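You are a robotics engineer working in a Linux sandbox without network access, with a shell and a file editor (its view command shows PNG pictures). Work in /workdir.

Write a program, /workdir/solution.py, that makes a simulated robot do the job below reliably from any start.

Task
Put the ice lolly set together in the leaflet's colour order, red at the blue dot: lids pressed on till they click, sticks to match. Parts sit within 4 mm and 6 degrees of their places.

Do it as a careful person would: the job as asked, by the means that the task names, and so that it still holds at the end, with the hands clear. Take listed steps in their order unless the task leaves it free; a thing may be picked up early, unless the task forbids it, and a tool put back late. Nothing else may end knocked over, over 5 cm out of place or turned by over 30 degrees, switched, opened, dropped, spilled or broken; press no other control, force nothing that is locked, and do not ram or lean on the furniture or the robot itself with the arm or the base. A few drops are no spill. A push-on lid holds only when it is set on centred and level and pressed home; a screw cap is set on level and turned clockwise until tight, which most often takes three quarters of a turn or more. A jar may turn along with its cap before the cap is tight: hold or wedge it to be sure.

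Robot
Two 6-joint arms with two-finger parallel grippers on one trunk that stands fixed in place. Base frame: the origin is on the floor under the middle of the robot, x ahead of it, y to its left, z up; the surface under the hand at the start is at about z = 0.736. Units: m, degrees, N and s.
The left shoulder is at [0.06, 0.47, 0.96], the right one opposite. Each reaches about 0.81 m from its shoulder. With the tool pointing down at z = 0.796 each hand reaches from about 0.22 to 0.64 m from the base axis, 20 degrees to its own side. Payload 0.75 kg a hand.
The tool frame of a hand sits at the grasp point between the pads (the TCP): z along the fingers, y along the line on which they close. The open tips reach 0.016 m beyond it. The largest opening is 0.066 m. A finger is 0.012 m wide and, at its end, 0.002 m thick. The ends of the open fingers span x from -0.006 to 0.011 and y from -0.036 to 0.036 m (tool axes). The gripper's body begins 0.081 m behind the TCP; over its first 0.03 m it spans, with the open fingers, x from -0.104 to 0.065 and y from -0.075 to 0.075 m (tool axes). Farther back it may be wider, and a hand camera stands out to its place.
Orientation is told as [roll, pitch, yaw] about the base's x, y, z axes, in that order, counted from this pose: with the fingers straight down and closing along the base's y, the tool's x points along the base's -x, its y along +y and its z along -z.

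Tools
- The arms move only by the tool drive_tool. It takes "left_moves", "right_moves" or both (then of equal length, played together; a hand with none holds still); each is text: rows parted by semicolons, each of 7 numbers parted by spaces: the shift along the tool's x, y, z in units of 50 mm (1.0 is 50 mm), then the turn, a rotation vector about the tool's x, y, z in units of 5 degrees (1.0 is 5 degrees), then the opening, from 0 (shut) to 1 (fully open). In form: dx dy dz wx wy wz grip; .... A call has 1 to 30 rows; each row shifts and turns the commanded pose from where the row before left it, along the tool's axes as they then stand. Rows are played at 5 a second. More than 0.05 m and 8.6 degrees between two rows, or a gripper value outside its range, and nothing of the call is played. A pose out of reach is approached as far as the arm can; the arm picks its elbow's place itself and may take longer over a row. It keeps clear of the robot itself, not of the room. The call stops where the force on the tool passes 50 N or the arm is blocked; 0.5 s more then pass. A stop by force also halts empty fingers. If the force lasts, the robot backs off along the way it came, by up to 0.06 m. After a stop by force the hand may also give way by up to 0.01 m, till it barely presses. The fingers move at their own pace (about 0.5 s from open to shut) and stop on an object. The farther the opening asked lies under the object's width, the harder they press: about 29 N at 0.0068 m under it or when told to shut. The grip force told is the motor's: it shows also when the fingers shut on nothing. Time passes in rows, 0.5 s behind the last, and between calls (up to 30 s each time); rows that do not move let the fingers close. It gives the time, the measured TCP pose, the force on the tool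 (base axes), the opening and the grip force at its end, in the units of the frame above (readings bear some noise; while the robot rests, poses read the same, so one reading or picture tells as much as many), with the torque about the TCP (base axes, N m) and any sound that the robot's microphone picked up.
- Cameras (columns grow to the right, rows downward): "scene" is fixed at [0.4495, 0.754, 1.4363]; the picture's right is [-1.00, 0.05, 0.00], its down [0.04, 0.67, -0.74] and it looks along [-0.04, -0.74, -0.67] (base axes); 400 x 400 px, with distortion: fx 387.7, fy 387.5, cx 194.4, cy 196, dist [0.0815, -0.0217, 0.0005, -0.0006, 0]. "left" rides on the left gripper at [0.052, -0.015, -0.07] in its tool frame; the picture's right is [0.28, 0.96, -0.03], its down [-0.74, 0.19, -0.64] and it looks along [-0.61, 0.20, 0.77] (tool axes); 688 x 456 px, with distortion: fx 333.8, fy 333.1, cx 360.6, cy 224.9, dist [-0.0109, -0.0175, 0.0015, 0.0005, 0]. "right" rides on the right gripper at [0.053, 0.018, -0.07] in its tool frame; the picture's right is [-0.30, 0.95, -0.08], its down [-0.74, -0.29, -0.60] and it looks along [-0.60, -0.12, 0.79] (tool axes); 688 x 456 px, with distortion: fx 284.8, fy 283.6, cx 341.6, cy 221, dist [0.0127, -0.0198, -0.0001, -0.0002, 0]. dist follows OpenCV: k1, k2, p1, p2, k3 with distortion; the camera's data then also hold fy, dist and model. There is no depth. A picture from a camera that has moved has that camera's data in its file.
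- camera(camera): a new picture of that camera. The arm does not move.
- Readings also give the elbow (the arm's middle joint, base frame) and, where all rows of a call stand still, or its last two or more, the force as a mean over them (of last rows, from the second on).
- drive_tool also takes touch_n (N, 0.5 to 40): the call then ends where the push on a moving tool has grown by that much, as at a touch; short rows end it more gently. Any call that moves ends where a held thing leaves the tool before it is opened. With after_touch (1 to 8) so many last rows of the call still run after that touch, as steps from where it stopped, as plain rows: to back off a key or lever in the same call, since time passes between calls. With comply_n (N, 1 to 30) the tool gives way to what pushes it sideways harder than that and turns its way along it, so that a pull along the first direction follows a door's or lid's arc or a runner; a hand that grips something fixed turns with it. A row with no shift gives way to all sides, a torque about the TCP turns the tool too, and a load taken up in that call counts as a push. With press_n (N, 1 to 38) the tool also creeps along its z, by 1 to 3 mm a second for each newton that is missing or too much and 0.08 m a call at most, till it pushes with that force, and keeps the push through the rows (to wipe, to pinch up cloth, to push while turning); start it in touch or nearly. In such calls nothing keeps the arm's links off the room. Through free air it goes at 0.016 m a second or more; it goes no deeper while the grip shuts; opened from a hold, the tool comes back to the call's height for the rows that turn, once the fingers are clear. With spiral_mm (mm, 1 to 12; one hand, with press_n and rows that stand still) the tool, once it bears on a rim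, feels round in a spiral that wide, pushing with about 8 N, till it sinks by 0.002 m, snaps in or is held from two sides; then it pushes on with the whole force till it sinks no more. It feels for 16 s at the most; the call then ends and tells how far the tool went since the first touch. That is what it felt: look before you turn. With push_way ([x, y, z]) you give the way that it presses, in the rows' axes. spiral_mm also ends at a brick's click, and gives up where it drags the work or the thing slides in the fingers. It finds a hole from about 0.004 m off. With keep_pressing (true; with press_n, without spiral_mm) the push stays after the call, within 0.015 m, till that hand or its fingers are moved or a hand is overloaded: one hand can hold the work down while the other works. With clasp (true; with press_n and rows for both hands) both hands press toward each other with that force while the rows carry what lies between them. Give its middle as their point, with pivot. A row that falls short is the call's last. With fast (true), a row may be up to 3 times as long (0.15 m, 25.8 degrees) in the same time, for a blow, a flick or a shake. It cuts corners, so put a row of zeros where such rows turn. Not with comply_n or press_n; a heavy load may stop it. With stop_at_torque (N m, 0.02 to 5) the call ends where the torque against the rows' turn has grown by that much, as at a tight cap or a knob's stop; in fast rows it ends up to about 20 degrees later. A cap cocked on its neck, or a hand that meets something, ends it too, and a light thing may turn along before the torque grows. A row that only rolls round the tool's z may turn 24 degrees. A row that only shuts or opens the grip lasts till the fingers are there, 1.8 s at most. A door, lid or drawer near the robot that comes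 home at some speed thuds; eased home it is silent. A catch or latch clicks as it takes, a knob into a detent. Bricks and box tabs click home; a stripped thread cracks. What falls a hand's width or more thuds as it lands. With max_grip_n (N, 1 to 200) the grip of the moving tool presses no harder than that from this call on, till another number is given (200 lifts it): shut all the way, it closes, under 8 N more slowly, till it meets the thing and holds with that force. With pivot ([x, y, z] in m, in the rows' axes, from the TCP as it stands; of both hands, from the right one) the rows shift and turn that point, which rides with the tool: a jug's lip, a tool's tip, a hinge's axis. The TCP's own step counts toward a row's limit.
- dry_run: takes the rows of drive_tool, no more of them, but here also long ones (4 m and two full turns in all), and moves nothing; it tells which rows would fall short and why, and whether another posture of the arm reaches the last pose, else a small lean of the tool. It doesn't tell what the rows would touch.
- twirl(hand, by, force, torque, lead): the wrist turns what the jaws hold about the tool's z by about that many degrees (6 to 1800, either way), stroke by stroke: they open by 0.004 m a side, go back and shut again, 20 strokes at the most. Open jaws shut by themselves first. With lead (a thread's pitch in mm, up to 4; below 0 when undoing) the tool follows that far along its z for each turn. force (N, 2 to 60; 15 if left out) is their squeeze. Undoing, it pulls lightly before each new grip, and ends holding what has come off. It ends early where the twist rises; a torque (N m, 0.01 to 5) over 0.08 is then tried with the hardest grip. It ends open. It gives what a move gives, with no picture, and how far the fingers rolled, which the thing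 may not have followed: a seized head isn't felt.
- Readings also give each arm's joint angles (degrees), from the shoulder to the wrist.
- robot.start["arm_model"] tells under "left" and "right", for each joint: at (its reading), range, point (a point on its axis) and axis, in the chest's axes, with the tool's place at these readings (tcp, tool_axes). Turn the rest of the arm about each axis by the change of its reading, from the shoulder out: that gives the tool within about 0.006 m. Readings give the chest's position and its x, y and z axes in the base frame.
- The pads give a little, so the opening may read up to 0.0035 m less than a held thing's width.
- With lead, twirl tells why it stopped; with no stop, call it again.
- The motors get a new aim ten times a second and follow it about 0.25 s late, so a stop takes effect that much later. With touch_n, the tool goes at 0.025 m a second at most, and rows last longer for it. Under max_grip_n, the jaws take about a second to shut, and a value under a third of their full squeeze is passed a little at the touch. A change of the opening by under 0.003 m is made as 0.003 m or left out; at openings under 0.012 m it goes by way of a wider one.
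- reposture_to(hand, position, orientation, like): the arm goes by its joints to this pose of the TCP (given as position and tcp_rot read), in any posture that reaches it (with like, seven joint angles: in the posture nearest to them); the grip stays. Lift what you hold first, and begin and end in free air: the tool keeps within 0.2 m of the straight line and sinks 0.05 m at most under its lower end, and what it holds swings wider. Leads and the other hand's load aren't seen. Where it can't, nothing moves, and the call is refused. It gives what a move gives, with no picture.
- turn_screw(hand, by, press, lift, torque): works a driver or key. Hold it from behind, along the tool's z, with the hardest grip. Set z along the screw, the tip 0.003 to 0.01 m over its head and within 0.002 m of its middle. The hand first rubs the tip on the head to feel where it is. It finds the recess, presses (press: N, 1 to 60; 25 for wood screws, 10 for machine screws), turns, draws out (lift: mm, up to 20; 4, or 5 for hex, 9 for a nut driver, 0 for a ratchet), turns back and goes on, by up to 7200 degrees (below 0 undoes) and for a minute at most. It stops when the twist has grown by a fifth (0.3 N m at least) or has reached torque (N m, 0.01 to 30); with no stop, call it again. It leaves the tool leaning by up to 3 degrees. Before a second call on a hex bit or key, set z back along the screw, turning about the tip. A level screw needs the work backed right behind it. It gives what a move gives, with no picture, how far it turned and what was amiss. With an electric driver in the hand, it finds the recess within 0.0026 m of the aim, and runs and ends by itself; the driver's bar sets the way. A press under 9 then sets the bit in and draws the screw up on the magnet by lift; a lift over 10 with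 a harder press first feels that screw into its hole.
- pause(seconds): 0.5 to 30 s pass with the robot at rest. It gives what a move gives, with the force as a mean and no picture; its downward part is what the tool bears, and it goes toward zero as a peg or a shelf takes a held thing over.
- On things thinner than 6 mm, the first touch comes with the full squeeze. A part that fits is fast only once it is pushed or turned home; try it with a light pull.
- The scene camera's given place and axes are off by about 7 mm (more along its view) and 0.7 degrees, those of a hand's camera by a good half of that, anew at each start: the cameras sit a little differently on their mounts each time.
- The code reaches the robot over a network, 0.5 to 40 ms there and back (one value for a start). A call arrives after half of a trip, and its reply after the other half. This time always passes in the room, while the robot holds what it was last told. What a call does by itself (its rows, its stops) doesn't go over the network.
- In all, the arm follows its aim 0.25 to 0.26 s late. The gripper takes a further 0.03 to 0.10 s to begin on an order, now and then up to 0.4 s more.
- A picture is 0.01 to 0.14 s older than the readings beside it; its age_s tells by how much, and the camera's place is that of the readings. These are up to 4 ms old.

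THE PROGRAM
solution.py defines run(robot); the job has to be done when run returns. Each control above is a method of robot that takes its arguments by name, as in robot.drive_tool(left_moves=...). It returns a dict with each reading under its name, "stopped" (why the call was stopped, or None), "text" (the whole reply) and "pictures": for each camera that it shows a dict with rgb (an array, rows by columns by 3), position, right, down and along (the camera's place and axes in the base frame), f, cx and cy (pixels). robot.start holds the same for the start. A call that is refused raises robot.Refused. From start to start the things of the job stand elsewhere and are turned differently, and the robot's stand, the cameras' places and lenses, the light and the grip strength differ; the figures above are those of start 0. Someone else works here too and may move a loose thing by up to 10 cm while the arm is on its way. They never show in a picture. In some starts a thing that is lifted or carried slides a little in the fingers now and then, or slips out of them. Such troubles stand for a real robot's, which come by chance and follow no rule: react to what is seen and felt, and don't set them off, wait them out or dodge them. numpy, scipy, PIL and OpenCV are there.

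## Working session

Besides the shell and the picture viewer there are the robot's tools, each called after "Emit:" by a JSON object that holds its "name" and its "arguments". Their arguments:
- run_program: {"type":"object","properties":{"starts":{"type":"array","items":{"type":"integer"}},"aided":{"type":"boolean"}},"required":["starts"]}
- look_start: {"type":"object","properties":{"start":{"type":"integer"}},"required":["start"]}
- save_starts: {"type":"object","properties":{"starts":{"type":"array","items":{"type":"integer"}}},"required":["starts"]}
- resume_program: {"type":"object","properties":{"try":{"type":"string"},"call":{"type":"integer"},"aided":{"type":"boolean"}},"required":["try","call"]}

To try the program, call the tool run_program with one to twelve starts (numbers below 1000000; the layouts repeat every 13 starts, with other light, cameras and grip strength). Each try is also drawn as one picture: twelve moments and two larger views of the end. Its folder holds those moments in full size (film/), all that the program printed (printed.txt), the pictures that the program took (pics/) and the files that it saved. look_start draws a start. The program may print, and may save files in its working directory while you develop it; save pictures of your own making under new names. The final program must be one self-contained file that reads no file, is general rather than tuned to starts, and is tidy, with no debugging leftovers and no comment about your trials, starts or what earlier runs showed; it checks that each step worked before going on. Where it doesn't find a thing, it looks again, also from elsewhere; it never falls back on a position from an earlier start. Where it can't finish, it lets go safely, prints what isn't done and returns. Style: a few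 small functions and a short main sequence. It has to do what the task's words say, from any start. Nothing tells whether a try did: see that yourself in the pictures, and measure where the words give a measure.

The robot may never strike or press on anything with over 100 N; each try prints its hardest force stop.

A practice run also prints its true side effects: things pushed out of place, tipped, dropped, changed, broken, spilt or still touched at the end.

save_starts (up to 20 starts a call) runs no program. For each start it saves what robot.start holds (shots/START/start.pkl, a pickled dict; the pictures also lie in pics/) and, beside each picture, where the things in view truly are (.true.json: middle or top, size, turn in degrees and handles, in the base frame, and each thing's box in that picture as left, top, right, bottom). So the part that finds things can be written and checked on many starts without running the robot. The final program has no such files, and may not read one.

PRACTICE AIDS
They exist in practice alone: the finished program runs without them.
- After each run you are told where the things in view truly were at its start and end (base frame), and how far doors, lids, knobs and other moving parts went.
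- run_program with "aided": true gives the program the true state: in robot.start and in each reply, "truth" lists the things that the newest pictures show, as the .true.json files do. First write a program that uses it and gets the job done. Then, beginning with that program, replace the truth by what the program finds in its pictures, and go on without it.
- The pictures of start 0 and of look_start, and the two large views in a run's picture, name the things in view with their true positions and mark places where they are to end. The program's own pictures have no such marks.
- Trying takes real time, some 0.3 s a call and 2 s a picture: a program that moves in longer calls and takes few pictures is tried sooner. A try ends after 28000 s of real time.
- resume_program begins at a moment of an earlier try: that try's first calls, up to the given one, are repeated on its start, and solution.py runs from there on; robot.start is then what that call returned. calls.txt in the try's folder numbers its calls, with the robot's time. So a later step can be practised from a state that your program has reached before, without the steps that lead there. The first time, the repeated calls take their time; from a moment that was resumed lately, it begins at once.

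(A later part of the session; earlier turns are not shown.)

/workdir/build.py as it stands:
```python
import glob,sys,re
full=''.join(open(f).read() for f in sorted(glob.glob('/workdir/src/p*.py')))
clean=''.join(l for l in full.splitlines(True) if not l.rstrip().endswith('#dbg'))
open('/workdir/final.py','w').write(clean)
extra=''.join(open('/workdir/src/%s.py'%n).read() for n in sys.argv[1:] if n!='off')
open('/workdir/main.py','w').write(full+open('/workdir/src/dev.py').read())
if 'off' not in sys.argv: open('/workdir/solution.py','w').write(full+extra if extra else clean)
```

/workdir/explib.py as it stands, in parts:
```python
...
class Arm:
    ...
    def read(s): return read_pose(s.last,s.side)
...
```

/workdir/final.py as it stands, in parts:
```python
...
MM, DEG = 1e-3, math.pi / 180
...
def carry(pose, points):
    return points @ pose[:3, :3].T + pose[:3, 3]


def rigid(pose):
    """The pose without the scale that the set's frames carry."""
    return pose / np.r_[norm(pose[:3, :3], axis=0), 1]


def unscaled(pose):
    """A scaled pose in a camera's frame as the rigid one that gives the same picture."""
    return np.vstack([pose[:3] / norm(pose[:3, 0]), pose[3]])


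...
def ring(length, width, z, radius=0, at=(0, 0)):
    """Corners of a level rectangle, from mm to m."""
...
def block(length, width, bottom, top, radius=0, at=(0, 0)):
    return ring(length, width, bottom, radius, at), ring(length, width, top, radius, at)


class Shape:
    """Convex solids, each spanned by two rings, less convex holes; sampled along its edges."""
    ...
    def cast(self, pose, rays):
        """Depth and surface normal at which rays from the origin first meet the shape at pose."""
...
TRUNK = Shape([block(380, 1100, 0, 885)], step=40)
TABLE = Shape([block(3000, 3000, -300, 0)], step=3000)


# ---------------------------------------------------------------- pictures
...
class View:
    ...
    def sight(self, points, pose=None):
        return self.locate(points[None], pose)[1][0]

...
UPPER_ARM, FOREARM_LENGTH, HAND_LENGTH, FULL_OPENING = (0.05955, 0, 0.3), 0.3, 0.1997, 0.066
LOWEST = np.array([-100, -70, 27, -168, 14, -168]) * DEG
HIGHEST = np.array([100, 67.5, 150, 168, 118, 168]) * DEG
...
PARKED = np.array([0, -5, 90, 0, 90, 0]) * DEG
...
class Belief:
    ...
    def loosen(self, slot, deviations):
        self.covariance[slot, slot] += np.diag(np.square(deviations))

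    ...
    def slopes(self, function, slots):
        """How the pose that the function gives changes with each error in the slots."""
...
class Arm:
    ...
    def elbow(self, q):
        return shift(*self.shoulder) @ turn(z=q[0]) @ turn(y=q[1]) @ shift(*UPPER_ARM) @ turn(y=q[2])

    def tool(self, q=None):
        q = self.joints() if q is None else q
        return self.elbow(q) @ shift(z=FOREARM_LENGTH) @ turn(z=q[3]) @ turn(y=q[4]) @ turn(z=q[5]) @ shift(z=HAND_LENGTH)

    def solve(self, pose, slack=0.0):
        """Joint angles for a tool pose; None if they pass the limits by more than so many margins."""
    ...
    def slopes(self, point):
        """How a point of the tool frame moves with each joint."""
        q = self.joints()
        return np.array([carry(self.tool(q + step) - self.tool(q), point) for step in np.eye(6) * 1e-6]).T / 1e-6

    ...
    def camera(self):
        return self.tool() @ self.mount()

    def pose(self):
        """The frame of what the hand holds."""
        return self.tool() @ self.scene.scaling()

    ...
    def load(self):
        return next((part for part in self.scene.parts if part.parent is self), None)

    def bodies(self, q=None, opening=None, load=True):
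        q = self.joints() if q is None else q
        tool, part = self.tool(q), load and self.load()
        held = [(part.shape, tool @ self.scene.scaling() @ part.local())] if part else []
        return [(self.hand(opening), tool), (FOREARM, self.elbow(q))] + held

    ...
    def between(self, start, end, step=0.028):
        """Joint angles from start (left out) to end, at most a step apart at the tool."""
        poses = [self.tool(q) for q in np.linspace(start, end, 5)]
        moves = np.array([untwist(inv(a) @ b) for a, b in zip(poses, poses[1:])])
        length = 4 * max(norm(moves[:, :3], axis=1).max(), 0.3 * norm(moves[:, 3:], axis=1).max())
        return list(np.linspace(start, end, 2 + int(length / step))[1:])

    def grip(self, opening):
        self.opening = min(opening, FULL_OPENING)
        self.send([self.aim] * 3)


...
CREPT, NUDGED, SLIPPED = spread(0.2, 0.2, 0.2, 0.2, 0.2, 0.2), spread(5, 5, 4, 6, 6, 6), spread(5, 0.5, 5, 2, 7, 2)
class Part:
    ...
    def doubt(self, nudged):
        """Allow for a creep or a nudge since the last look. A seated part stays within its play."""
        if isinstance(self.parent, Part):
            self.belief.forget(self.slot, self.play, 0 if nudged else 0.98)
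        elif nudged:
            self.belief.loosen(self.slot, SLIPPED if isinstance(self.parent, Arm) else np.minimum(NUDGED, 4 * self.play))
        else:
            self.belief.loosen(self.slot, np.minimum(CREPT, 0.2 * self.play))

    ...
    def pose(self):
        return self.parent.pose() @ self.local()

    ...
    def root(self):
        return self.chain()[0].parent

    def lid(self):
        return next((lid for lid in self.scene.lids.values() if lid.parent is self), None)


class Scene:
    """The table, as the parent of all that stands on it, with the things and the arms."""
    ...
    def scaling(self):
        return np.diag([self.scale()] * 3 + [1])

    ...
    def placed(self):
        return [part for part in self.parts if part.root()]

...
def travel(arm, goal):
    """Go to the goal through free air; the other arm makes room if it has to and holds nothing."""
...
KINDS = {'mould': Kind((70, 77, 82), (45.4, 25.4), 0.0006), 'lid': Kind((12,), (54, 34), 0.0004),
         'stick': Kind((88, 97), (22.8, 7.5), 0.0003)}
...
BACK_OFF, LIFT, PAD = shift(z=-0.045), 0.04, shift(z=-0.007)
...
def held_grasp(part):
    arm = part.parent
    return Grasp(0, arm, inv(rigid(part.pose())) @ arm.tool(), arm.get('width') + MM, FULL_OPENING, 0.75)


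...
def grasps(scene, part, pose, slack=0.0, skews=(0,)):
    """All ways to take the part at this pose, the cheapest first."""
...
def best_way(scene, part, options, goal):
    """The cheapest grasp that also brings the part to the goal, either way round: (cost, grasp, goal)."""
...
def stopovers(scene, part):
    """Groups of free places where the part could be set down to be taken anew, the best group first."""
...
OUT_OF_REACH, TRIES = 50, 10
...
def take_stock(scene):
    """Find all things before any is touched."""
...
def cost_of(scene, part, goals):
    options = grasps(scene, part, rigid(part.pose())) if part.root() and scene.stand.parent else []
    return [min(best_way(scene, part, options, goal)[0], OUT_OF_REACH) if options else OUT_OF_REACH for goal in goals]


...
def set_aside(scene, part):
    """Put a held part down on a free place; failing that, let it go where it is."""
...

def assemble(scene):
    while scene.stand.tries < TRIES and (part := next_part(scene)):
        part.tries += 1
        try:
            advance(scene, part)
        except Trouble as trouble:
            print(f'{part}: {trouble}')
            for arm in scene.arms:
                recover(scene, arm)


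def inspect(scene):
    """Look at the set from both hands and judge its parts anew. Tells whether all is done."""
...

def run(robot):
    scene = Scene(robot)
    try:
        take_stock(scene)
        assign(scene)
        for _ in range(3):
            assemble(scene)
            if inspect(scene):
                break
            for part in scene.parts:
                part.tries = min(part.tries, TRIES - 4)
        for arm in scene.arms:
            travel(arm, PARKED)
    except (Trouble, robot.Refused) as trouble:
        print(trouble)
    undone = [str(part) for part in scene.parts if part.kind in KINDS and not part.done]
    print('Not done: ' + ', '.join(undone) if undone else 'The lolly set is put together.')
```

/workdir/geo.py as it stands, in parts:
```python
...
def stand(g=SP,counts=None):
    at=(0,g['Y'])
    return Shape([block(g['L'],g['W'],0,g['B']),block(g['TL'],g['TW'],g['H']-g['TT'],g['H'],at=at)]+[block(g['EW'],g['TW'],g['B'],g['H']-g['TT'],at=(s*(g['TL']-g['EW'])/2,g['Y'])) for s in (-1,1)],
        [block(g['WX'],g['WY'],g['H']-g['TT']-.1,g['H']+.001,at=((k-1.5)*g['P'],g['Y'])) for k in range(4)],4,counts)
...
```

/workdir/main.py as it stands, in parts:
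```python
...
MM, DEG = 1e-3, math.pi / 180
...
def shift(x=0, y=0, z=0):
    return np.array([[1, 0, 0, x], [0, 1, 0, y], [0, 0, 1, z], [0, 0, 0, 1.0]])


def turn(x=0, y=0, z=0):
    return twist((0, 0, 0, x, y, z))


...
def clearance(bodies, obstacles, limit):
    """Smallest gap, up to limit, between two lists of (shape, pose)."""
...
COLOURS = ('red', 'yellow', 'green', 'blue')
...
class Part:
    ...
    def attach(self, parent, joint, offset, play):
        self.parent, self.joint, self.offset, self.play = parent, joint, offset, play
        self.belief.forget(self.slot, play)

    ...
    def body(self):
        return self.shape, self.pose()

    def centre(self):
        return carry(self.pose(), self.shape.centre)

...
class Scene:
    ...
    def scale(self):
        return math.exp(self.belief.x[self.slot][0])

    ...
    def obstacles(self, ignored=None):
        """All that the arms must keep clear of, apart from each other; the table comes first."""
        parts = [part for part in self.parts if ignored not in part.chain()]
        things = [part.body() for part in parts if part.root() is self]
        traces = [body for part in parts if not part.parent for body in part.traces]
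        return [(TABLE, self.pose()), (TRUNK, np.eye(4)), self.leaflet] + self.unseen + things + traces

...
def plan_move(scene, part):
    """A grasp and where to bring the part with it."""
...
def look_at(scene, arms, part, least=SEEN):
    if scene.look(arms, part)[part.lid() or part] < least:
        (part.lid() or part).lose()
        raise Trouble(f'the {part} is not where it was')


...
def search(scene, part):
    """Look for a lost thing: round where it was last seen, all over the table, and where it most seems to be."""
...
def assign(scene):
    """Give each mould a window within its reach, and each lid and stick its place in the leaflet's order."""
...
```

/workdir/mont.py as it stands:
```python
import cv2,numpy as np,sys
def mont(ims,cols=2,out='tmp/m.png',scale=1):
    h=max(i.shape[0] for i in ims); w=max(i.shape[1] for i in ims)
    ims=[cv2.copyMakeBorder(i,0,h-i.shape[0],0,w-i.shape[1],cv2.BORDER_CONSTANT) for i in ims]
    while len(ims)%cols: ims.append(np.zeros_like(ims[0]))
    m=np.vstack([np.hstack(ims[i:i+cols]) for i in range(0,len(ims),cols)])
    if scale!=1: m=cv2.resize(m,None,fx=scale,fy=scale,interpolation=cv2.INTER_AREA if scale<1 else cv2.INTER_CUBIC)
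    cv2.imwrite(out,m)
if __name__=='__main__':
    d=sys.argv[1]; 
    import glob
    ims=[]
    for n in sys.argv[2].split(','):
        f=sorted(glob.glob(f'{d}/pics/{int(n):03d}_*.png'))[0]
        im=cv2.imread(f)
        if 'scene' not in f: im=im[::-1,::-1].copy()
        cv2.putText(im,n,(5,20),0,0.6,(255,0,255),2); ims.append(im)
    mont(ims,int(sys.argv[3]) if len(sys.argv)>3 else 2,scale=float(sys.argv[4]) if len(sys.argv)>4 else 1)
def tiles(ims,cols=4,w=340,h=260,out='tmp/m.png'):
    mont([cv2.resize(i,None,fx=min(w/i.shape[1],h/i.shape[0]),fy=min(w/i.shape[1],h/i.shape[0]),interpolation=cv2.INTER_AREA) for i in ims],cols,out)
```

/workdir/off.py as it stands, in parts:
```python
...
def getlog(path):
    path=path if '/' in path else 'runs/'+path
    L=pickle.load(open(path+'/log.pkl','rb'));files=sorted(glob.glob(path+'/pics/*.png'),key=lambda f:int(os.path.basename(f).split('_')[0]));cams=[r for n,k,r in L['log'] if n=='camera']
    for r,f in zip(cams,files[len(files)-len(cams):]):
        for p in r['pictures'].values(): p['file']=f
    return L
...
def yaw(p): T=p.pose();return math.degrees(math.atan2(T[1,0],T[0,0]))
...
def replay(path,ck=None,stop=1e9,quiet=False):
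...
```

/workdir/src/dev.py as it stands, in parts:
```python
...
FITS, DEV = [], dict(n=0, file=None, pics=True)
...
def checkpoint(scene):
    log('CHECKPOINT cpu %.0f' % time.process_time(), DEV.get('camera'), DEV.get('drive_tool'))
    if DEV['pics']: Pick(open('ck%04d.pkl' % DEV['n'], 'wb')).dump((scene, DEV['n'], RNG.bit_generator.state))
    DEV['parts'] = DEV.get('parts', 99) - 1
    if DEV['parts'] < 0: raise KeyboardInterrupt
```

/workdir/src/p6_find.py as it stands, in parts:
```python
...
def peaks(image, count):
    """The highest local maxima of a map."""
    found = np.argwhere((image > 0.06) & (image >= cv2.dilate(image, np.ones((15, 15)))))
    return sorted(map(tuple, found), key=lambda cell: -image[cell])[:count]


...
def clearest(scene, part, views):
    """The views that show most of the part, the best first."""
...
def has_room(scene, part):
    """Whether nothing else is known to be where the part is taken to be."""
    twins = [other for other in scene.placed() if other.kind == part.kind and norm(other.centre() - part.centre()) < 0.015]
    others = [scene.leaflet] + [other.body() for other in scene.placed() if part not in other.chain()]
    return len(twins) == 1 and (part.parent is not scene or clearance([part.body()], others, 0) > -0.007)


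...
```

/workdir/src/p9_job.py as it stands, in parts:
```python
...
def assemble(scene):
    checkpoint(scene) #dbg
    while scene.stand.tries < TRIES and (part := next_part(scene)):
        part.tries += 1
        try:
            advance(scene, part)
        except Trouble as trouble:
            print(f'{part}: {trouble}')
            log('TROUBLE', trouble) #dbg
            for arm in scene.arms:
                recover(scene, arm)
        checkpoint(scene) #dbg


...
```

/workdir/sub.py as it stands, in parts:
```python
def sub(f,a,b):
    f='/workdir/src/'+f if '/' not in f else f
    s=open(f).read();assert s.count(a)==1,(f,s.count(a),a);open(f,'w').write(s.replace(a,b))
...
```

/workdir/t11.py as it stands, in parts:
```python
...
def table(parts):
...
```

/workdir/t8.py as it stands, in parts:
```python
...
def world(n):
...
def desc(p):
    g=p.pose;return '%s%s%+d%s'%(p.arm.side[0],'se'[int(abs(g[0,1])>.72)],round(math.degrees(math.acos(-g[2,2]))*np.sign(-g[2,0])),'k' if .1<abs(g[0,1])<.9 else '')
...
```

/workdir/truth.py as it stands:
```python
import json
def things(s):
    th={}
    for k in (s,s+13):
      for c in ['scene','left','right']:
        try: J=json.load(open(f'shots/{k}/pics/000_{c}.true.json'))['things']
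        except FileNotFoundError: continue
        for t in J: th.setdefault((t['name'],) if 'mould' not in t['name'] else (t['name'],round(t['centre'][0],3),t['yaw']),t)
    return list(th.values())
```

```bash
cd /workdir && for s in 167 170 171 177; do echo $s; tail -25 runs/021_start$s/log.txt | grep JUDGE | sed 's/^#[0-9]* *JUDGE//' | paste - - | cut -c1-150; done; echo; grep -h "JUDGE.*stick" runs/021_*/log.txt runs/019_*/log.txt runs/020_*/log.txt| sed 's/.*\[//; s/\].*//' | awk '{print $6}' | sort -n | awk '{a[NR]=$1} END{print NR, a[1],a[2],a[3],a[4],a[5],a[6],"...",a[NR-5],a[NR-4],a[NR-3],a[NR-2],a[NR-1],a[NR]}'
```

```text
167
 white mould [ 0.99 -0.06 -0.19 -0.02 -0.29  0.07] True	 white mould [ 0.03  0.02 -0.39  0.68  0.50  0.64] True
 white mould [ 0.20  0.14 -0.62  0.44  0.13 -0.52] True	 white mould [-0.24  0.03 -0.51 -0.47 -0.43 -0.24] True
 red lid [ 0.09 -0.06 -0.15 -0.08 -0.14 -0.24] True	 yellow lid [ 0.18 -0.12 -0.12 -0.16 -0.26 -0.11] True
 green lid [ 0.13 -0.16 -0.09 -0.22 -0.18  0.29] True	 blue lid [-0.25  0.01 -0.05  0.01  0.38  0.02] True
 red stick [ 0.32  0.17  0.41  0.01  0.03 -1.66] True	 yellow stick [0.23 0.02 0.25 0.22 0.27 1.27] True
 green stick [ 0.36 -0.47  0.44 -0.47  0.02  1.42] True	 blue stick [-0.12  0.17  0.39 -0.46  0.74  1.84] True
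170
 white mould [ 0.15 -0.34 -0.79  0.13  0.03 -0.30] True	 white mould [-0.12 -0.05 -0.87 -0.05  0.58  1.26] True
 white mould [ 0.22  0.22 -0.99 -0.13  0.27 -0.81] True	 white mould [ 0.17  0.29 -0.83 -0.20  0.35  0.58] True
 red lid [ 0.06 -0.14 -0.19 -0.20 -0.08 -0.14] True	 yellow lid [-0.14 -0.14 -0.20 -0.20  0.20  0.26] True
 green lid [ 0.10 -0.01 -0.20 -0.01 -0.12  0.57] True	 blue lid [ 0.14  0.10 -0.24  0.14 -0.20 -0.35] True
 red stick [ 0.48 -0.10  0.63  0.26 -0.61  0.29] True	 yellow stick [ 0.23  0.26  1.16  0.26 -0.33  0.02] True
 green stick [-0.12 -0.17  0.47  0.08  0.29 -0.35] True	 blue stick [-0.00 -0.09  0.55 -0.47 -0.05 -0.02] True
171
 white mould [ 0.17  0.14 -1.31 -0.53  0.15  0.19] True	 white mould [ 0.30  0.35 -0.58 -0.61  0.03 -0.03] True
 white mould [ 1.21 -0.60 -1.15 -0.72 -0.69 -0.80] True	 white mould [ 0.04  0.30 -0.30  0.38 -0.15  0.53] True
 red lid [-0.10 -0.26 -0.14 -0.37  0.15 -0.01] True	 yellow lid [-0.09 -0.17 -0.31 -0.24  0.13  0.08] True
 green lid [ 0.23 -0.02 -0.28 -0.05 -0.35 -0.35] True	 blue lid [-0.02  0.01 -0.07  0.02  0.03  0.24] True
 red stick [ 0.26 -0.03 -0.13 -0.49 -0.14 -0.21] True	 yellow stick [-0.04  0.09 -0.05 -1.05  0.30  0.16] True
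 green stick [0.00 0.00 0.00 0.00 0.00 0.00] True	 blue stick [0.00 0.00 0.00 0.00 0.00 0.00] True
177
 white mould [-0.07  0.16 -0.77 -0.18 -0.11 -0.51] True	 white mould [ 0.24  0.45 -0.82 -0.20  0.28  0.61] True
 white mould [-0.37 -0.68 -0.82 -0.08  0.13  0.58] True	 white mould [-0.34 -0.38 -0.81 -0.18  0.51  0.07] True
 red lid [ 0.05 -0.10 -0.18 -0.14 -0.07 -0.22] True	 yellow lid [ 0.01 -0.08 -0.19 -0.12 -0.01  0.04] True
 green lid [-0.15 -0.20 -0.19 -0.27  0.22  0.26] True	 blue lid [ 0.09  0.20 -0.20  0.29 -0.14  0.26] True
 red stick [ 0.07  0.18 -0.52 -0.49 -0.36 -1.11] True	 yellow stick [-0.33  0.24 -0.49  0.16  0.01 -0.05] True
 green stick [ 0.10  0.99  0.19  1.18 -0.30  0.30] True	 blue stick [-0.11  0.03  0.34  0.50  0.40  3.92] True

218 -7.96 -4.37 -4.14 -3.85 -3.67 -3.53 ... 3.44 3.72 3.89 3.92 4.19 6.18
```

```bash
cd /workdir && cat src/exp_fault.py; for r in runs/01[6-9]_* runs/02*; do [ -f $r/log.txt ] && { t=$(grep TROUBLE $r/log.txt | grep -v INJ | grep "not where" | head -2 | sed 's/TROUBLE the //; s/ is not where it was//' | tr '\n' ';'); [ -n "$t" ] && echo "$r $t"; }; done; grep -h TEXT runs/01[6-9]_*/log.txt runs/02*/log.txt | sed 's/^#[0-9]* *TEXT//; s/[0-9.]\+/N/g' | cut -c1-150 | sort | uniq -c | sort -rn | head -20
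```

```text
DEV.update(limit=5400, faults=set())
def chance(scene, name, p):
    if 'rng' not in DEV: DEV['rng'] = np.random.default_rng(int(scene.arms[0].first_picture['f'] * 100))
    if name in DEV['faults'] or DEV['rng'].random() > p: return False
    DEV['faults'].add(name); log('FAULT', name); return True
_travel, _press, _check = travel, press, check
def travel(arm, goal):
    part = arm.load()
    if part and part.tries == 1 and goal is not PARKED and (path := route(arm, goal)) and chance(arm.scene, 'drop ' + part.kind, .25):
        arm.follow(path[:1 + int(len(path) * DEV['rng'].uniform(0, .8))])
        arm.grip(arm.get('width') + .006); arm.grip(0)
        raise Trouble('INJECTED DROP')
    _travel(arm, goal)
def press(arm, point):
    if not (arm.load() and chance(arm.scene, 'nopress', .3)): _press(arm, point)
def check(scene, eyes, part):
    _check(scene, eyes, part)
    if part.kind == 'lid' and part.done and chance(scene, 'reseat', .15): part.parent.done = False
runs/016_start109 #850 right arm is not where it should be;
runs/016_start110 #289 blue lid;
runs/017_start119 #252 yellow lid;#279 yellow lid;
runs/017_start125 #440 green lid;
runs/017_start126 #509 green lid;
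runs/017_start127 #243 yellow lid;
runs/017_start128 #570 green lid;
runs/019_start132 #358 red lid;#731 left arm is not where it should be;
runs/019_start145 #272 red lid;
runs/020_start158 #249 white mould;
runs/020_start159 #908 right arm is not where it should be;
runs/020_start162 #798 yellow stick;
runs/021_start167 #234 blue lid;
runs/021_start170 #506 green lid;
    142  ['heard: snap']
     10  ['heard: thud']
      3  ['stopped in row N (right hand): the force on the tool passed its limit at N N (the readings are from after the stop); the commanded pose is now the 
      3  ['stopped in row N (left hand): the force on the tool passed its limit at N N (the readings are from after the stop); the commanded pose is now the m
      1  ['heard: thud, thud']
```

```bash
cd /workdir && cat t32.py; for p in 016_start110:blue 017_start119:yellow 017_start125:green 017_start126:green 017_start127:yellow 017_start128:green 019_start132:red 019_start145:red 021_start167:blue 021_start170:green; do echo $p $(grep "found ${p#*:} lid" runs/${p%:*}/log.txt | sed 's/found.*table//' | cut -d']' -f1 | head -3 | tr '\n' ' '); done
```

```text
from off import *
import t8
# planner Monte Carlo: only the far parts
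rng=np.random.default_rng(int(sys.argv[1]))
for n in map(int,sys.argv[3:]):
  out={}
  for rep in range(int(sys.argv[2])):
    scene=t8.world(n);s0=scene.scale();s=rng.uniform(.92,1.08);dz=rng.uniform(-.012,.012);b=rng.normal(0,.003,2)
    scene.belief.x[scene.slot]=math.log(s),dz
    for a in scene.arms: scene.belief.x[a.offsets]=rng.normal(0,1,6)*np.array([1,.5,.5,2,1,3])*DEG
    for p in scene.parts:
        if p.parent is scene: p.joint[:2,3]=(p.joint[:2,3]*s0+b)/s
    scene.order=list(COLOURS);assign(scene)
    for group in (scene.moulds,scene.lids.values(),scene.sticks.values()):
      jobs=[p for p in group if p.parent];costs={p:cost_of(scene,p,[p.goal])[0] for p in jobs}
      for p in sorted(jobs,key=lambda p:-(costs[p]%50)):
        if costs[p]>=50:
            line=''
            for k in range(3):
                try: gr,end=plan_move(scene,p)
                except Trouble: line+='XXXX(%.2f,%.0f)'%(s,dz*1000);break
                line+=desc(gr)+('*' if gr.slack==.3 else '**' if gr.slack else '');p.attach(*end[:3],np.zeros(6))
                if end.parent is p.goal.parent: break
                line+='>H>' if end.parent is scene.holder else '>' if end.offset[2,2]>.5 else '>L>'
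            out.setdefault(str(p),[]).append(line)
        p.attach(*p.goal[:3],np.zeros(6))
  for k,v in out.items(): print(n,k,*v,flush=True)
016_start110:blue #61 [ 467.09 -228.09 749.71 #307 [ 460.82 -143.67 749.84
017_start119:yellow #63 [ 586.70 -172.42 748.05 #271 [ 586.74 -173.43 746.82 #294 [ 589.39 -171.84 746.81
017_start125:green #57 [ 571.14 -191.30 755.76 #455 [ 475.44 -335.11 756.54
017_start126:green #67 [ 570.43 -347.95 753.77 #527 [ 374.39 -344.76 752.32
017_start127:yellow #58 [ 595.69 -155.12 749.94 #261 [ 613.68 -213.43 748.88
017_start128:green #62 [ 588.49 -183.91 758.24 #831 [539.99 -20.38 757.46
019_start132:red #63 [ 670.88 -315.29 744.75 #374 [ 751.94 -307.75 746.12
019_start145:red #61 [ 669.85 -313.92 746.73 #290 [ 612.66 -294.74 746.35
021_start167:blue #64 [ 491.39 -247.39 758.39 #252 [ 461.63 -322.12 757.29
021_start170:green #118 [ 380.35 -387.64 739.10 #523 [ 281.40 -384.65 737.35
```

```bash
cd /workdir && cat > t33.py <<'E'
from off import *
import t8
# planner Monte Carlo: a lid moved by 5..10 cm
rng=np.random.default_rng(int(sys.argv[1]));t0=time.time();N=0;easy=0
while time.time()-t0<int(sys.argv[2]):
    n=int(rng.integers(13))
    scene=t8.world(n);s0=scene.scale();dz=rng.uniform(-.012,.012)
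    scene.belief.x[scene.slot.start+1]+=dz*.5
    for a in scene.arms: scene.belief.x[a.offsets]=rng.normal(0,1,6)*np.array([1,.5,.5,2,1,3])*DEG
    scene.order=list(COLOURS);keep=S.cost_of;S.cost_of=lambda s,p,g:[0]*len(g);assign(scene);S.cost_of=keep
    for p in scene.moulds: p.attach(*p.goal[:3],np.zeros(6))
    for p in scene.lids.values():
        if not p.parent: continue
        j,o=p.joint.copy(),p.offset.copy()
        for k in range(50):
            a=rng.uniform(0,7);r=rng.uniform(.05,.1)/s0
            p.attach(scene,shift(r*math.cos(a),r*math.sin(a))@j,turn(z=rng.uniform(-.5,.5))@o,np.zeros(6))
            if clearance([p.body()],scene.obstacles(p)[1:],.02)>=.02: break
        at=p.centre();y=yaw(p);line='';N+=1;gap=clearance([p.body()],scene.obstacles(p)[1:],.1)
        for k in range(3):
            try: gr,end=plan_move(scene,p)
            except Trouble: line+='XXXX';break
            line+=desc(gr)+('*' if gr.slack==.3 else '**' if gr.slack else '');p.attach(*end[:3],np.zeros(6))
            if end.parent is p.goal.parent: break
            line+='>' if end.offset[2,2]>.5 else '>L>'
        if re.search(r'X|L|k|\*\*',line): print(n,p,at[:2],round(y),'gap %.0f'%(gap*1000),line,flush=True)
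        p.tries=0;p.attach(scene,j,o,np.zeros(6))
print('N',N)
E
python3 build.py off; export NB=1 OMP_NUM_THREADS=1 OPENBLAS_NUM_THREADS=1; (python3 t33.py 1 400 > tmp/a.txt 2>&1 & python3 t33.py 2 400 > tmp/b.txt 2>&1; wait); cat tmp/a.txt tmp/b.txt | sort -n
```

```text
0 red lid [ 0.46 -0.27] 18 gap 21 rs-43**
N 640
N 676
2 red lid [ 0.73 -0.31] -30 gap 100 rs+52k
2 red lid [ 0.75 -0.29] -17 gap 100 rs+52k
2 red lid [ 0.76 -0.31] -36 gap 100 rs+44k
4 blue lid [ 0.60 -0.07] 83 gap 31 rs+44k
5 yellow lid [ 0.74 -0.32] 155 gap 100 rs+44k
5 yellow lid [ 0.75 -0.22] 141 gap 24 XXXX
5 yellow lid [ 0.76 -0.21] 138 gap 21 XXXX
5 yellow lid [ 0.76 -0.27] 160 gap 64 rs+50k*
5 yellow lid [ 0.76 -0.28] 140 gap 67 rs+52k
5 yellow lid [ 0.76 -0.28] 141 gap 67 rs+62k*
5 yellow lid [ 0.77 -0.22] 154 gap 31 XXXX
5 yellow lid [ 0.77 -0.23] 119 gap 33 XXXX
5 yellow lid [ 0.77 -0.23] 133 gap 35 XXXX
5 yellow lid [ 0.78 -0.22] 162 gap 33 XXXX
5 yellow lid [ 0.78 -0.25] 111 gap 53 XXXX
5 yellow lid [ 0.79 -0.23] 159 gap 35 XXXX
5 yellow lid [ 0.79 -0.25] 131 gap 52 XXXX
5 yellow lid [ 0.80 -0.22] 138 gap 35 XXXX
5 yellow lid [ 0.81 -0.23] 162 gap 43 XXXX
6 red lid [ 0.62 -0.11] 2 gap 35 rs+52k
6 yellow lid [ 0.68 -0.11] -27 gap 27 rs+50k*>rs+20
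6 yellow lid [ 0.68 -0.14] -8 gap 65 rs+44k
6 yellow lid [ 0.73 -0.18] -8 gap 100 rs+56k**
6 yellow lid [ 0.73 -0.19] -16 gap 96 rs+56k*
6 yellow lid [ 0.74 -0.15] -58 gap 54 XXXX
6 yellow lid [ 0.74 -0.17] -53 gap 66 XXXX
6 yellow lid [ 0.75 -0.20] -29 gap 90 XXXX
6 yellow lid [ 0.75 -0.22] -10 gap 100 XXXX
6 yellow lid [ 0.76 -0.22] -56 gap 100 XXXX
6 yellow lid [ 0.77 -0.17] -48 gap 65 XXXX
6 yellow lid [ 0.77 -0.19] -36 gap 81 XXXX
6 yellow lid [ 0.77 -0.19] -52 gap 84 XXXX
7 yellow lid [ 0.59 -0.04] 4 gap 42 rs+36k>ls+4
7 yellow lid [ 0.60 -0.06] -2 gap 54 rs+36k>ls+4
7 yellow lid [ 0.61 -0.12] -3 gap 48 re+44**
7 yellow lid [ 0.62 -0.06] -6 gap 50 rs+44k>ls+4
7 yellow lid [ 0.62 -0.09] -11 gap 51 rs+44k>ls+4
7 yellow lid [ 0.63 -0.07] -2 gap 43 rs+44k>ls+4
7 yellow lid [ 0.63 -0.09] -10 gap 42 rs+44k>ls+4
8 yellow lid [ 0.57 -0.08] -51 gap -6 rs+28k
8 yellow lid [ 0.60 -0.05] -61 gap -9 XXXX
8 yellow lid [ 0.66 -0.06] -90 gap 17 XXXX
8 yellow lid [ 0.69 -0.09] -100 gap -5 XXXX
8 yellow lid [ 0.70 -0.07] -89 gap -7 XXXX
8 yellow lid [ 0.71 -0.08] -79 gap -14 XXXX
8 yellow lid [ 0.74 -0.15] -58 gap -13 XXXX
9 yellow lid [ 0.65 -0.14] 87 gap 25 rs+44k
9 yellow lid [ 0.66 -0.11] 106 gap 21 rs+41k**
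10 green lid [ 0.73 -0.27] 60 gap 23 rs+44k
10 green lid [ 0.75 -0.28] 41 gap 29 rs+60k
10 green lid [ 0.75 -0.34] 61 gap 75 rs+44k
10 green lid [ 0.77 -0.30] 48 gap 45 rs-49k*
11 blue lid [ 0.44 -0.29] 111 gap 100 re-43**
11 yellow lid [ 0.63 -0.05] 3 gap 30 rs+36k>ls-4
11 yellow lid [ 0.64 -0.04] 8 gap 25 rs+44k>ls+20
11 yellow lid [ 0.65 -0.04] 2 gap 22 rs+60k>ls+20
12 yellow lid [ 0.61 -0.05] 172 gap 44 rs+36k
12 yellow lid [ 0.61 -0.06] -173 gap 43 rs+36k
12 yellow lid [ 0.61 -0.06] -178 gap 48 rs+36k
12 yellow lid [ 0.61 -0.06] 166 gap 48 rs+36k
12 yellow lid [ 0.62 -0.04] 160 gap 31 rs+44k
12 yellow lid [ 0.62 -0.04] 167 gap 33 rs+44k
12 yellow lid [ 0.62 -0.06] -168 gap 41 rs+36k
12 yellow lid [ 0.62 -0.07] -178 gap 40 rs+36k
12 yellow lid [ 0.63 -0.03] 169 gap 27 rs+44k
12 yellow lid [ 0.63 -0.04] -176 gap 40 rs+44k
12 yellow lid [ 0.63 -0.05] 179 gap 42 rs+44k
12 yellow lid [ 0.64 -0.08] 163 gap 29 rs+36k
12 yellow lid [ 0.65 -0.07] 177 gap 26 rs+44k
```

```bash
cd /workdir && cat > e1.py <<'E'
from sub import *
sub('p9_job.py', """    options = grasps(scene, part, rigid(part.pose())) if part.root() and scene.stand.parent else []
""", """    options = grasps(scene, part, rigid(part.pose())) if part.root() and goals[0].parent.root() else []
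""")
sub('p9_job.py', """        except Trouble as trouble:
            print(f'{part}: {trouble}')""", """        except (Trouble, scene.robot.Refused, np.linalg.LinAlgError) as trouble:
            print(f'{part}: {trouble}')""")
sub('p9_job.py', """def assemble(scene):
""", """def assemble(scene):
    \"\"\"Work on the parts till each is done or has been tried often enough.\"\"\"
""")
between('p9_job.py', "def run(robot):", None, '''def withdraw(scene):
    """Put down what is still held, take the hands clear and tell what is not done."""
    for arm in scene.arms:
        with contextlib.suppress(Trouble, scene.robot.Refused):
            if arm.load():
                set_aside(scene, arm.load())
            travel(arm, PARKED)
    undone = [str(part) for part in scene.parts if part.kind in KINDS and not part.done]
    print('Not done: ' + ', '.join(undone) if undone else 'The lolly set is put together.')


def run(robot):
    scene = Scene(robot)
    try:
        take_stock(scene)
        assign(scene)
        for _ in range(3):
            assemble(scene)
            if inspect(scene):
                break
    except (Trouble, robot.Refused) as trouble:
        print(trouble)
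    withdraw(scene)
''')
sub('p9_job.py', """    checkpoint(scene) #dbg
    while scene""", """    checkpoint(scene) #dbg
    for part in scene.parts:
        part.tries = min(part.tries, TRIES - 4)
    while scene""")
E
python3 e1.py; python3 build.py dev go; cat lint.py; python3 lint.py; awk 'length>130' final.py | wc -l; awk 'length>120' final.py | wc -l; wc -l final.py
```

```text
import ast,builtins,sys,re
src=open('final.py').read();t=ast.parse(src)
defs=set(dir(builtins));uses={}
for n in ast.walk(t):
    if isinstance(n,(ast.FunctionDef,ast.ClassDef)): defs.add(n.name)
    elif isinstance(n,ast.arg): defs.add(n.arg)
    elif isinstance(n,ast.alias): defs.add(n.asname or n.name)
    elif isinstance(n,ast.ExceptHandler) and n.name: defs.add(n.name)
    elif isinstance(n,ast.Name):
        if isinstance(n.ctx,ast.Store): defs.add(n.id)
        else: uses[n.id]=n.lineno
print('undefined',{k:v for k,v in uses.items() if k not in defs})
print('once',[d for d in defs-set(dir(builtins)) if len(re.findall(r'\b%s\b'%d,src))<2])
print('lines',src.count('\n'),'long',sum(len(l)>125 for l in src.split('\n')))
undefined {}
once ['run', '__str__']
lines 1634 long 11
4
24
1634 final.py
```

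```bash
cd /workdir && for f in src/p*.py; do awk -v f=$f 'length>120 && !/#dbg$/ {print f":"NR": "$0}' $f; done
```

```text
src/p2_vision.py:119:     ridge, cliff = ((one_normal * two_normal).sum(1) < 0.5) & (turning > 0), (one > two + 2 * slack) | (two > one + 2 * slack)
src/p3_arm.py:85:         return self.elbow(q) @ shift(z=FOREARM_LENGTH) @ turn(z=q[3]) @ turn(y=q[4]) @ turn(z=q[5]) @ shift(z=HAND_LENGTH)
src/p4_scene.py:31:             self.belief.loosen(self.slot, SLIPPED if isinstance(self.parent, Arm) else np.minimum(NUDGED, 4 * self.play))
src/p4_scene.py:80:         self.leaflet, self.order = (Shape([(ring(400, 1000, 0), ring(200, 1000, 300, at=(100, 0)))], step=20), shift(0.81, 0, 0.74)), []
src/p4_scene.py:117:         """Fit a part in a view and learn from a good fit. Returns the share of its edges found; nan if it is out of sight."""
src/p4_scene.py:120:             slopes = self.belief.slopes(lambda: unscaled(inv(view.arm.camera()) @ part.pose()), part.slots + view.arm.slots)
src/p5_paths.py:10:     return (np.maximum(0, np.maximum(LOWEST - q, q - HIGHEST) / (15 * DEG) + 1) ** 2).sum() + 0.1 * (q[3] ** 2 + 0.3 * q[5] ** 2)
src/p5_paths.py:36:     up_cost, down_cost = ([k + 10 * (clearance(arm.bodies(q), ceiling, 0) < 0) for k, q in enumerate(vias)] for vias in (up, down))
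src/p6_find.py:38:     face = (shape.cast(shift(z=-10) @ scene.scaling() @ shift(z=-top) @ rest, rays)[0] < 1.0008).reshape(cells.shape[:2])
src/p6_find.py:54:     scores = np.array([cv2.filter2D(share, -1, cv2.warpAffine(face, cv2.getRotationMatrix2D(middle, int(yaw), 1), face.shape))
src/p6_find.py:57:     return [(GRID[i, j] / scene.scale(), yaw * DEG) for i, j in peaks(best, 6) for yaw in yaws[np.argsort(-scores[:, i, j])[:3]]]
src/p6_find.py:95:     twins = [other for other in scene.placed() if other.kind == part.kind and norm(other.centre() - part.centre()) < 0.015]
src/p6_find.py:113:     return np.array([carry(scene.stand.pose(), ring(size, size, 4.5, size / 2, (130 * end, 31 * end))) for end in (-1, 1)])
src/p6_find.py:118:     dot, around = (np.array([view.votes('blue', dot_places(scene, size))[0].mean(1) for view in views]) for size in (4, 24))
src/p6_find.py:155:         votes = [(view.arm, scene.measure(view, scene.stand, 0.7) >= 0.7) for view in clearest(scene, scene.stand, views)]
src/p7_plan.py:12: # The tool's pose in the part's frame, the width between the pads, the opening to come with, and the share of margins to use up.
src/p7_plan.py:57:         tool = pose @ shift(z=hold * MM * scene.scale()) @ turn(z=(quarter * 90 + skew) * DEG) @ turn(y=(180 - lean) * DEG) @ PAD
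src/p8_handle.py:6: HOME_PLAY = {'mould': spread(0.7, 0.7, 0.3, 1.5, 1.5, 1.5), 'lid': spread(0.4, 0.4, 0.5, 0.6, 0.6, 1), 'stick': SEAT_PLAY['stick']}
src/p8_handle.py:36:     local = inv(PAD) @ turn(*Rotation.align_vectors([(0, 1, 0)], [axis * np.sign(axis[1])])[0].as_rotvec()) @ PAD @ local
src/p8_handle.py:78:     avoid = [body for pose in (arm.tool(), low, low @ BACK_OFF) for body in arm.bodies(arm.solve(pose, np.inf), load=False)]
src/p8_handle.py:161:     """Push a point of the tool frame straight down, ever harder till it clicks or slips, and ease off to a light push."""
src/p8_handle.py:176:     arm.grip(max(openings, key=lambda opening: opening / 8 + clearance(arm.bodies(None, opening, False), obstacles, 0.005)))
src/p9_job.py:100:     for needed in (part.goal.parent, part, *(lid for lid in scene.lids.values() if lid.clicked and lid.goal.parent is part)):
src/p9_job.py:117:     ways = [best_way(scene, part, [held_grasp(part)], stop) for group in stopovers(scene, part) for stop in group if not stop.depth]
```

```bash
cd /workdir && rm -rf tmp/src_021 && cp -r src tmp/src_021 && cat > e1.py <<'E'
from sub import *
sub('p2_vision.py', "    ridge, cliff = ((one_normal * two_normal).sum(1) < 0.5) & (turning > 0), (one > two + 2 * slack) | (two > one + 2 * slack)\n",
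"    ridge = ((one_normal * two_normal).sum(1) < 0.5) & (turning > 0)\n    cliff = (one > two + 2 * slack) | (two > one + 2 * slack)\n")
sub('p3_arm.py', "        return self.elbow(q) @ shift(z=FOREARM_LENGTH) @ turn(z=q[3]) @ turn(y=q[4]) @ turn(z=q[5]) @ shift(z=HAND_LENGTH)\n",
"        wrist = turn(z=q[3]) @ turn(y=q[4]) @ turn(z=q[5])\n        return self.elbow(q) @ shift(z=FOREARM_LENGTH) @ wrist @ shift(z=HAND_LENGTH)\n")
sub('p4_scene.py', """        elif nudged:
            self.belief.loosen(self.slot, SLIPPED if isinstance(self.parent, Arm) else np.minimum(NUDGED, 4 * self.play))
""", """        elif nudged and isinstance(self.parent, Arm):
            self.belief.loosen(self.slot, SLIPPED)
        elif nudged:
            self.belief.loosen(self.slot, np.minimum(NUDGED, 4 * self.play))
""")
sub('p4_scene.py', """        self.leaflet, self.order = (Shape([(ring(400, 1000, 0), ring(200, 1000, 300, at=(100, 0)))], step=20), shift(0.81, 0, 0.74)), []
        self.unseen, self.clicks = [], 0
""", """        # Till the leaflet is found, the arms keep out of the whole far side of the table.
        self.leaflet = FAR_SIDE, shift(0.81, 0, 0.74)
        self.order, self.unseen, self.clicks = [], [], 0
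""")
sub('p1_geom.py', "TABLE = Shape([block(3000, 3000, -300, 0)], step=3000)\n", "TABLE = Shape([block(3000, 3000, -300, 0)], step=3000)\nFAR_SIDE = Shape([(ring(400, 1000, 0), ring(200, 1000, 300, at=(100, 0)))], step=20)\n")
sub('p4_scene.py', '''"""Fit a part in a view and learn from a good fit. Returns the share of its edges found; nan if it is out of sight."""''',
'''"""Fit a part in a view and learn from a good fit. Returns the share of its edges found; nan if out of sight."""''')
sub('p4_scene.py', "            slopes = self.belief.slopes(lambda: unscaled(inv(view.arm.camera()) @ part.pose()), part.slots + view.arm.slots)\n",
"            slots = part.slots + view.arm.slots\n            slopes = self.belief.slopes(lambda: unscaled(inv(view.arm.camera()) @ part.pose()), slots)\n")
sub('p5_paths.py', "    return (np.maximum(0, np.maximum(LOWEST - q, q - HIGHEST) / (15 * DEG) + 1) ** 2).sum() + 0.1 * (q[3] ** 2 + 0.3 * q[5] ** 2)\n",
"    near_limits = np.maximum(0, np.maximum(LOWEST - q, q - HIGHEST) / (15 * DEG) + 1)\n    return (near_limits ** 2).sum() + 0.1 * (q[3] ** 2 + 0.3 * q[5] ** 2)\n")
sub('p5_paths.py', "for k, q in enumerate(vias)] for vias in (up, down))", "for k, q in enumerate(vias)]\n                          for vias in (up, down))")
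sub('p6_find.py', "    face = (shape.cast(shift(z=-10) @ scene.scaling() @ shift(z=-top) @ rest, rays)[0] < 1.0008).reshape(cells.shape[:2])\n",
"    depths = shape.cast(shift(z=-10) @ scene.scaling() @ shift(z=-top) @ rest, rays)[0]\n    face = depths.reshape(cells.shape[:2]) < 1.0008\n")
sub('p6_find.py', """    scores = np.array([cv2.filter2D(share, -1, cv2.warpAffine(face, cv2.getRotationMatrix2D(middle, int(yaw), 1), face.shape))
                       for yaw in yaws])
""", """    faces = [cv2.warpAffine(face, cv2.getRotationMatrix2D(middle, int(yaw), 1), face.shape) for yaw in yaws]
    scores = np.array([cv2.filter2D(share, -1, turned) for turned in faces])
""")
sub('p6_find.py', "yaw * DEG) for i, j in peaks(best, 6) for yaw", "yaw * DEG)\n            for i, j in peaks(best, 6) for yaw")
sub('p6_find.py', """    twins = [other for other in scene.placed() if other.kind == part.kind and norm(other.centre() - part.centre()) < 0.015]
""", """    twins = [norm(other.centre() - part.centre()) < 0.015 for other in scene.placed() if other.kind == part.kind]
""")
sub('p6_find.py', "return len(twins) == 1", "return sum(twins) == 1")
sub('p6_find.py', "    return np.array([carry(scene.stand.pose(), ring(size, size, 4.5, size / 2, (130 * end, 31 * end))) for end in (-1, 1)])\n",
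"    circles = [ring(size, size, 4.5, size / 2, (130 * end, 31 * end)) for end in (-1, 1)]\n    return carry(scene.stand.pose(), np.array(circles))\n")
sub('p6_find.py', "for view in views]) for size in (4, 24))", "for view in views])\n                   for size in (4, 24))")
sub('p6_find.py', ">= 0.7) for view in clearest(scene, scene.stand, views)]", ">= 0.7)\n                 for view in clearest(scene, scene.stand, views)]")
sub('p7_plan.py', "# The tool's pose in the part's frame, the width between the pads, the opening to come with, and the share of margins to use up.",
"# The tool's pose in the part's frame, the width between the pads, the opening to come with, the share of margins used.")
sub('p7_plan.py', "        tool = pose @ shift(z=hold * MM * scene.scale()) @ turn(z=(quarter * 90 + skew) * DEG) @ turn(y=(180 - lean) * DEG) @ PAD\n",
"        attitude = turn(z=(quarter * 90 + skew) * DEG) @ turn(y=(180 - lean) * DEG)\n        tool = pose @ shift(z=hold * MM * scene.scale()) @ attitude @ PAD\n")
sub('p8_handle.py', "0.6, 0.6, 1), 'stick': SEAT", "0.6, 0.6, 1),\n             'stick': SEAT")
sub('p8_handle.py', "    local = inv(PAD) @ turn(*Rotation.align_vectors([(0, 1, 0)], [axis * np.sign(axis[1])])[0].as_rotvec()) @ PAD @ local\n",
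"    squaring = Rotation.align_vectors([(0, 1, 0)], [axis * np.sign(axis[1])])[0]\n    local = inv(PAD) @ turn(*squaring.as_rotvec()) @ PAD @ local\n")
sub('p8_handle.py', "    avoid = [body for pose in (arm.tool(), low, low @ BACK_OFF) for body in arm.bodies(arm.solve(pose, np.inf), load=False)]\n",
"    postures = [arm.solve(pose, np.inf) for pose in (arm.tool(), low, low @ BACK_OFF)]\n    avoid = [body for q in postures for body in arm.bodies(q, load=False)]\n")
sub('p8_handle.py', "ever harder till it clicks or slips, and ease off to a light push.", "ever harder till it clicks or slips, then ease off.")
sub('p8_handle.py', "    arm.grip(max(openings, key=lambda opening: opening / 8 + clearance(arm.bodies(None, opening, False), obstacles, 0.005)))\n",
"    gaps = [clearance(arm.bodies(opening=opening, load=False), obstacles, 0.005) for opening in openings]\n    arm.grip(openings[np.argmax(openings / 8 + gaps)])\n")
sub('p9_job.py', "    for needed in (part.goal.parent, part, *(lid for lid in scene.lids.values() if lid.clicked and lid.goal.parent is part)):\n",
"    fast_lids = [lid for lid in scene.lids.values() if lid.clicked and lid.goal.parent is part]\n    for needed in (part.goal.parent, part, *fast_lids):\n")
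sub('p9_job.py', """    ways = [best_way(scene, part, [held_grasp(part)], stop) for group in stopovers(scene, part) for stop in group if not stop.depth]
    with contextlib.suppress(Trouble):
        if stop := min(ways, key=lambda way: way[0], default=[None])[-1]:
""", """    stops = [stop for group in stopovers(scene, part) for stop in group if not stop.depth]
    options = [best_way(scene, part, [held_grasp(part)], stop) for stop in stops]
    with contextlib.suppress(Trouble):
        if stop := min(options, key=lambda way: way[0], default=[None])[-1]:
""")
E
python3 e1.py; python3 build.py dev go; python3 lint.py; awk 'length>120' final.py
```

```text
undefined {}
once ['run', '__str__']
lines 1655 long 0
```

```bash
cd /workdir && cat > t34.py <<'E'
from off import *
r=replay(sys.argv[1],None,quiet=True);print(DEV['n'],len(getlog(sys.argv[1])['log']))
E
export NB=1 OMP_NUM_THREADS=1 OPENBLAS_NUM_THREADS=1; (timeout 550 python3 t34.py 021_start167 > tmp/a.txt 2>&1 & timeout 550 python3 t34.py 021_start173 > tmp/b.txt 2>&1; wait); tail -5 tmp/a.txt tmp/b.txt 2>/dev/null || cat tmp/a.txt tmp/b.txt
```

```text
blue lid: the blue lid is not where it was
ENDED End(249)
249 809
ENDED End(188)
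188 677
```

```bash
cd /workdir && cp main.py tmp/main_new.py && cat tmp/src_021/p*.py tmp/src_021/dev.py > main.py; export NB=1 OMP_NUM_THREADS=1 OPENBLAS_NUM_THREADS=1; (timeout 550 python3 t34.py 021_start167 > tmp/a.txt 2>&1 & timeout 550 python3 t34.py 021_start173 > tmp/b.txt 2>&1; wait); cat tmp/a.txt tmp/b.txt; cp tmp/main_new.py main.py
```

```text
blue lid: the blue lid is not where it was
The lolly set is put together.
809 809
The lolly set is put together.
677 677
```

```bash
cd /workdir && python3 - <<'E'
s=open('main.py').read()
s=s.replace("@ wrist @ shift(z=HAND_LENGTH)","@ turn(z=q[3]) @ turn(y=q[4]) @ turn(z=q[5]) @ shift(z=HAND_LENGTH)")
s=s.replace("@ attitude @ PAD","@ turn(z=(quarter * 90 + skew) * DEG) @ turn(y=(180 - lean) * DEG) @ PAD")
open('main.py','w').write(s)
E
export NB=1 OMP_NUM_THREADS=1 OPENBLAS_NUM_THREADS=1; (timeout 550 python3 t34.py 021_start167 > tmp/a.txt 2>&1 & timeout 550 python3 t34.py 021_start173 > tmp/b.txt 2>&1; wait); cat tmp/a.txt tmp/b.txt; python3 build.py dev go
```

```text
blue lid: the blue lid is not where it was
The lolly set is put together.
809 809
The lolly set is put together.
677 677
```

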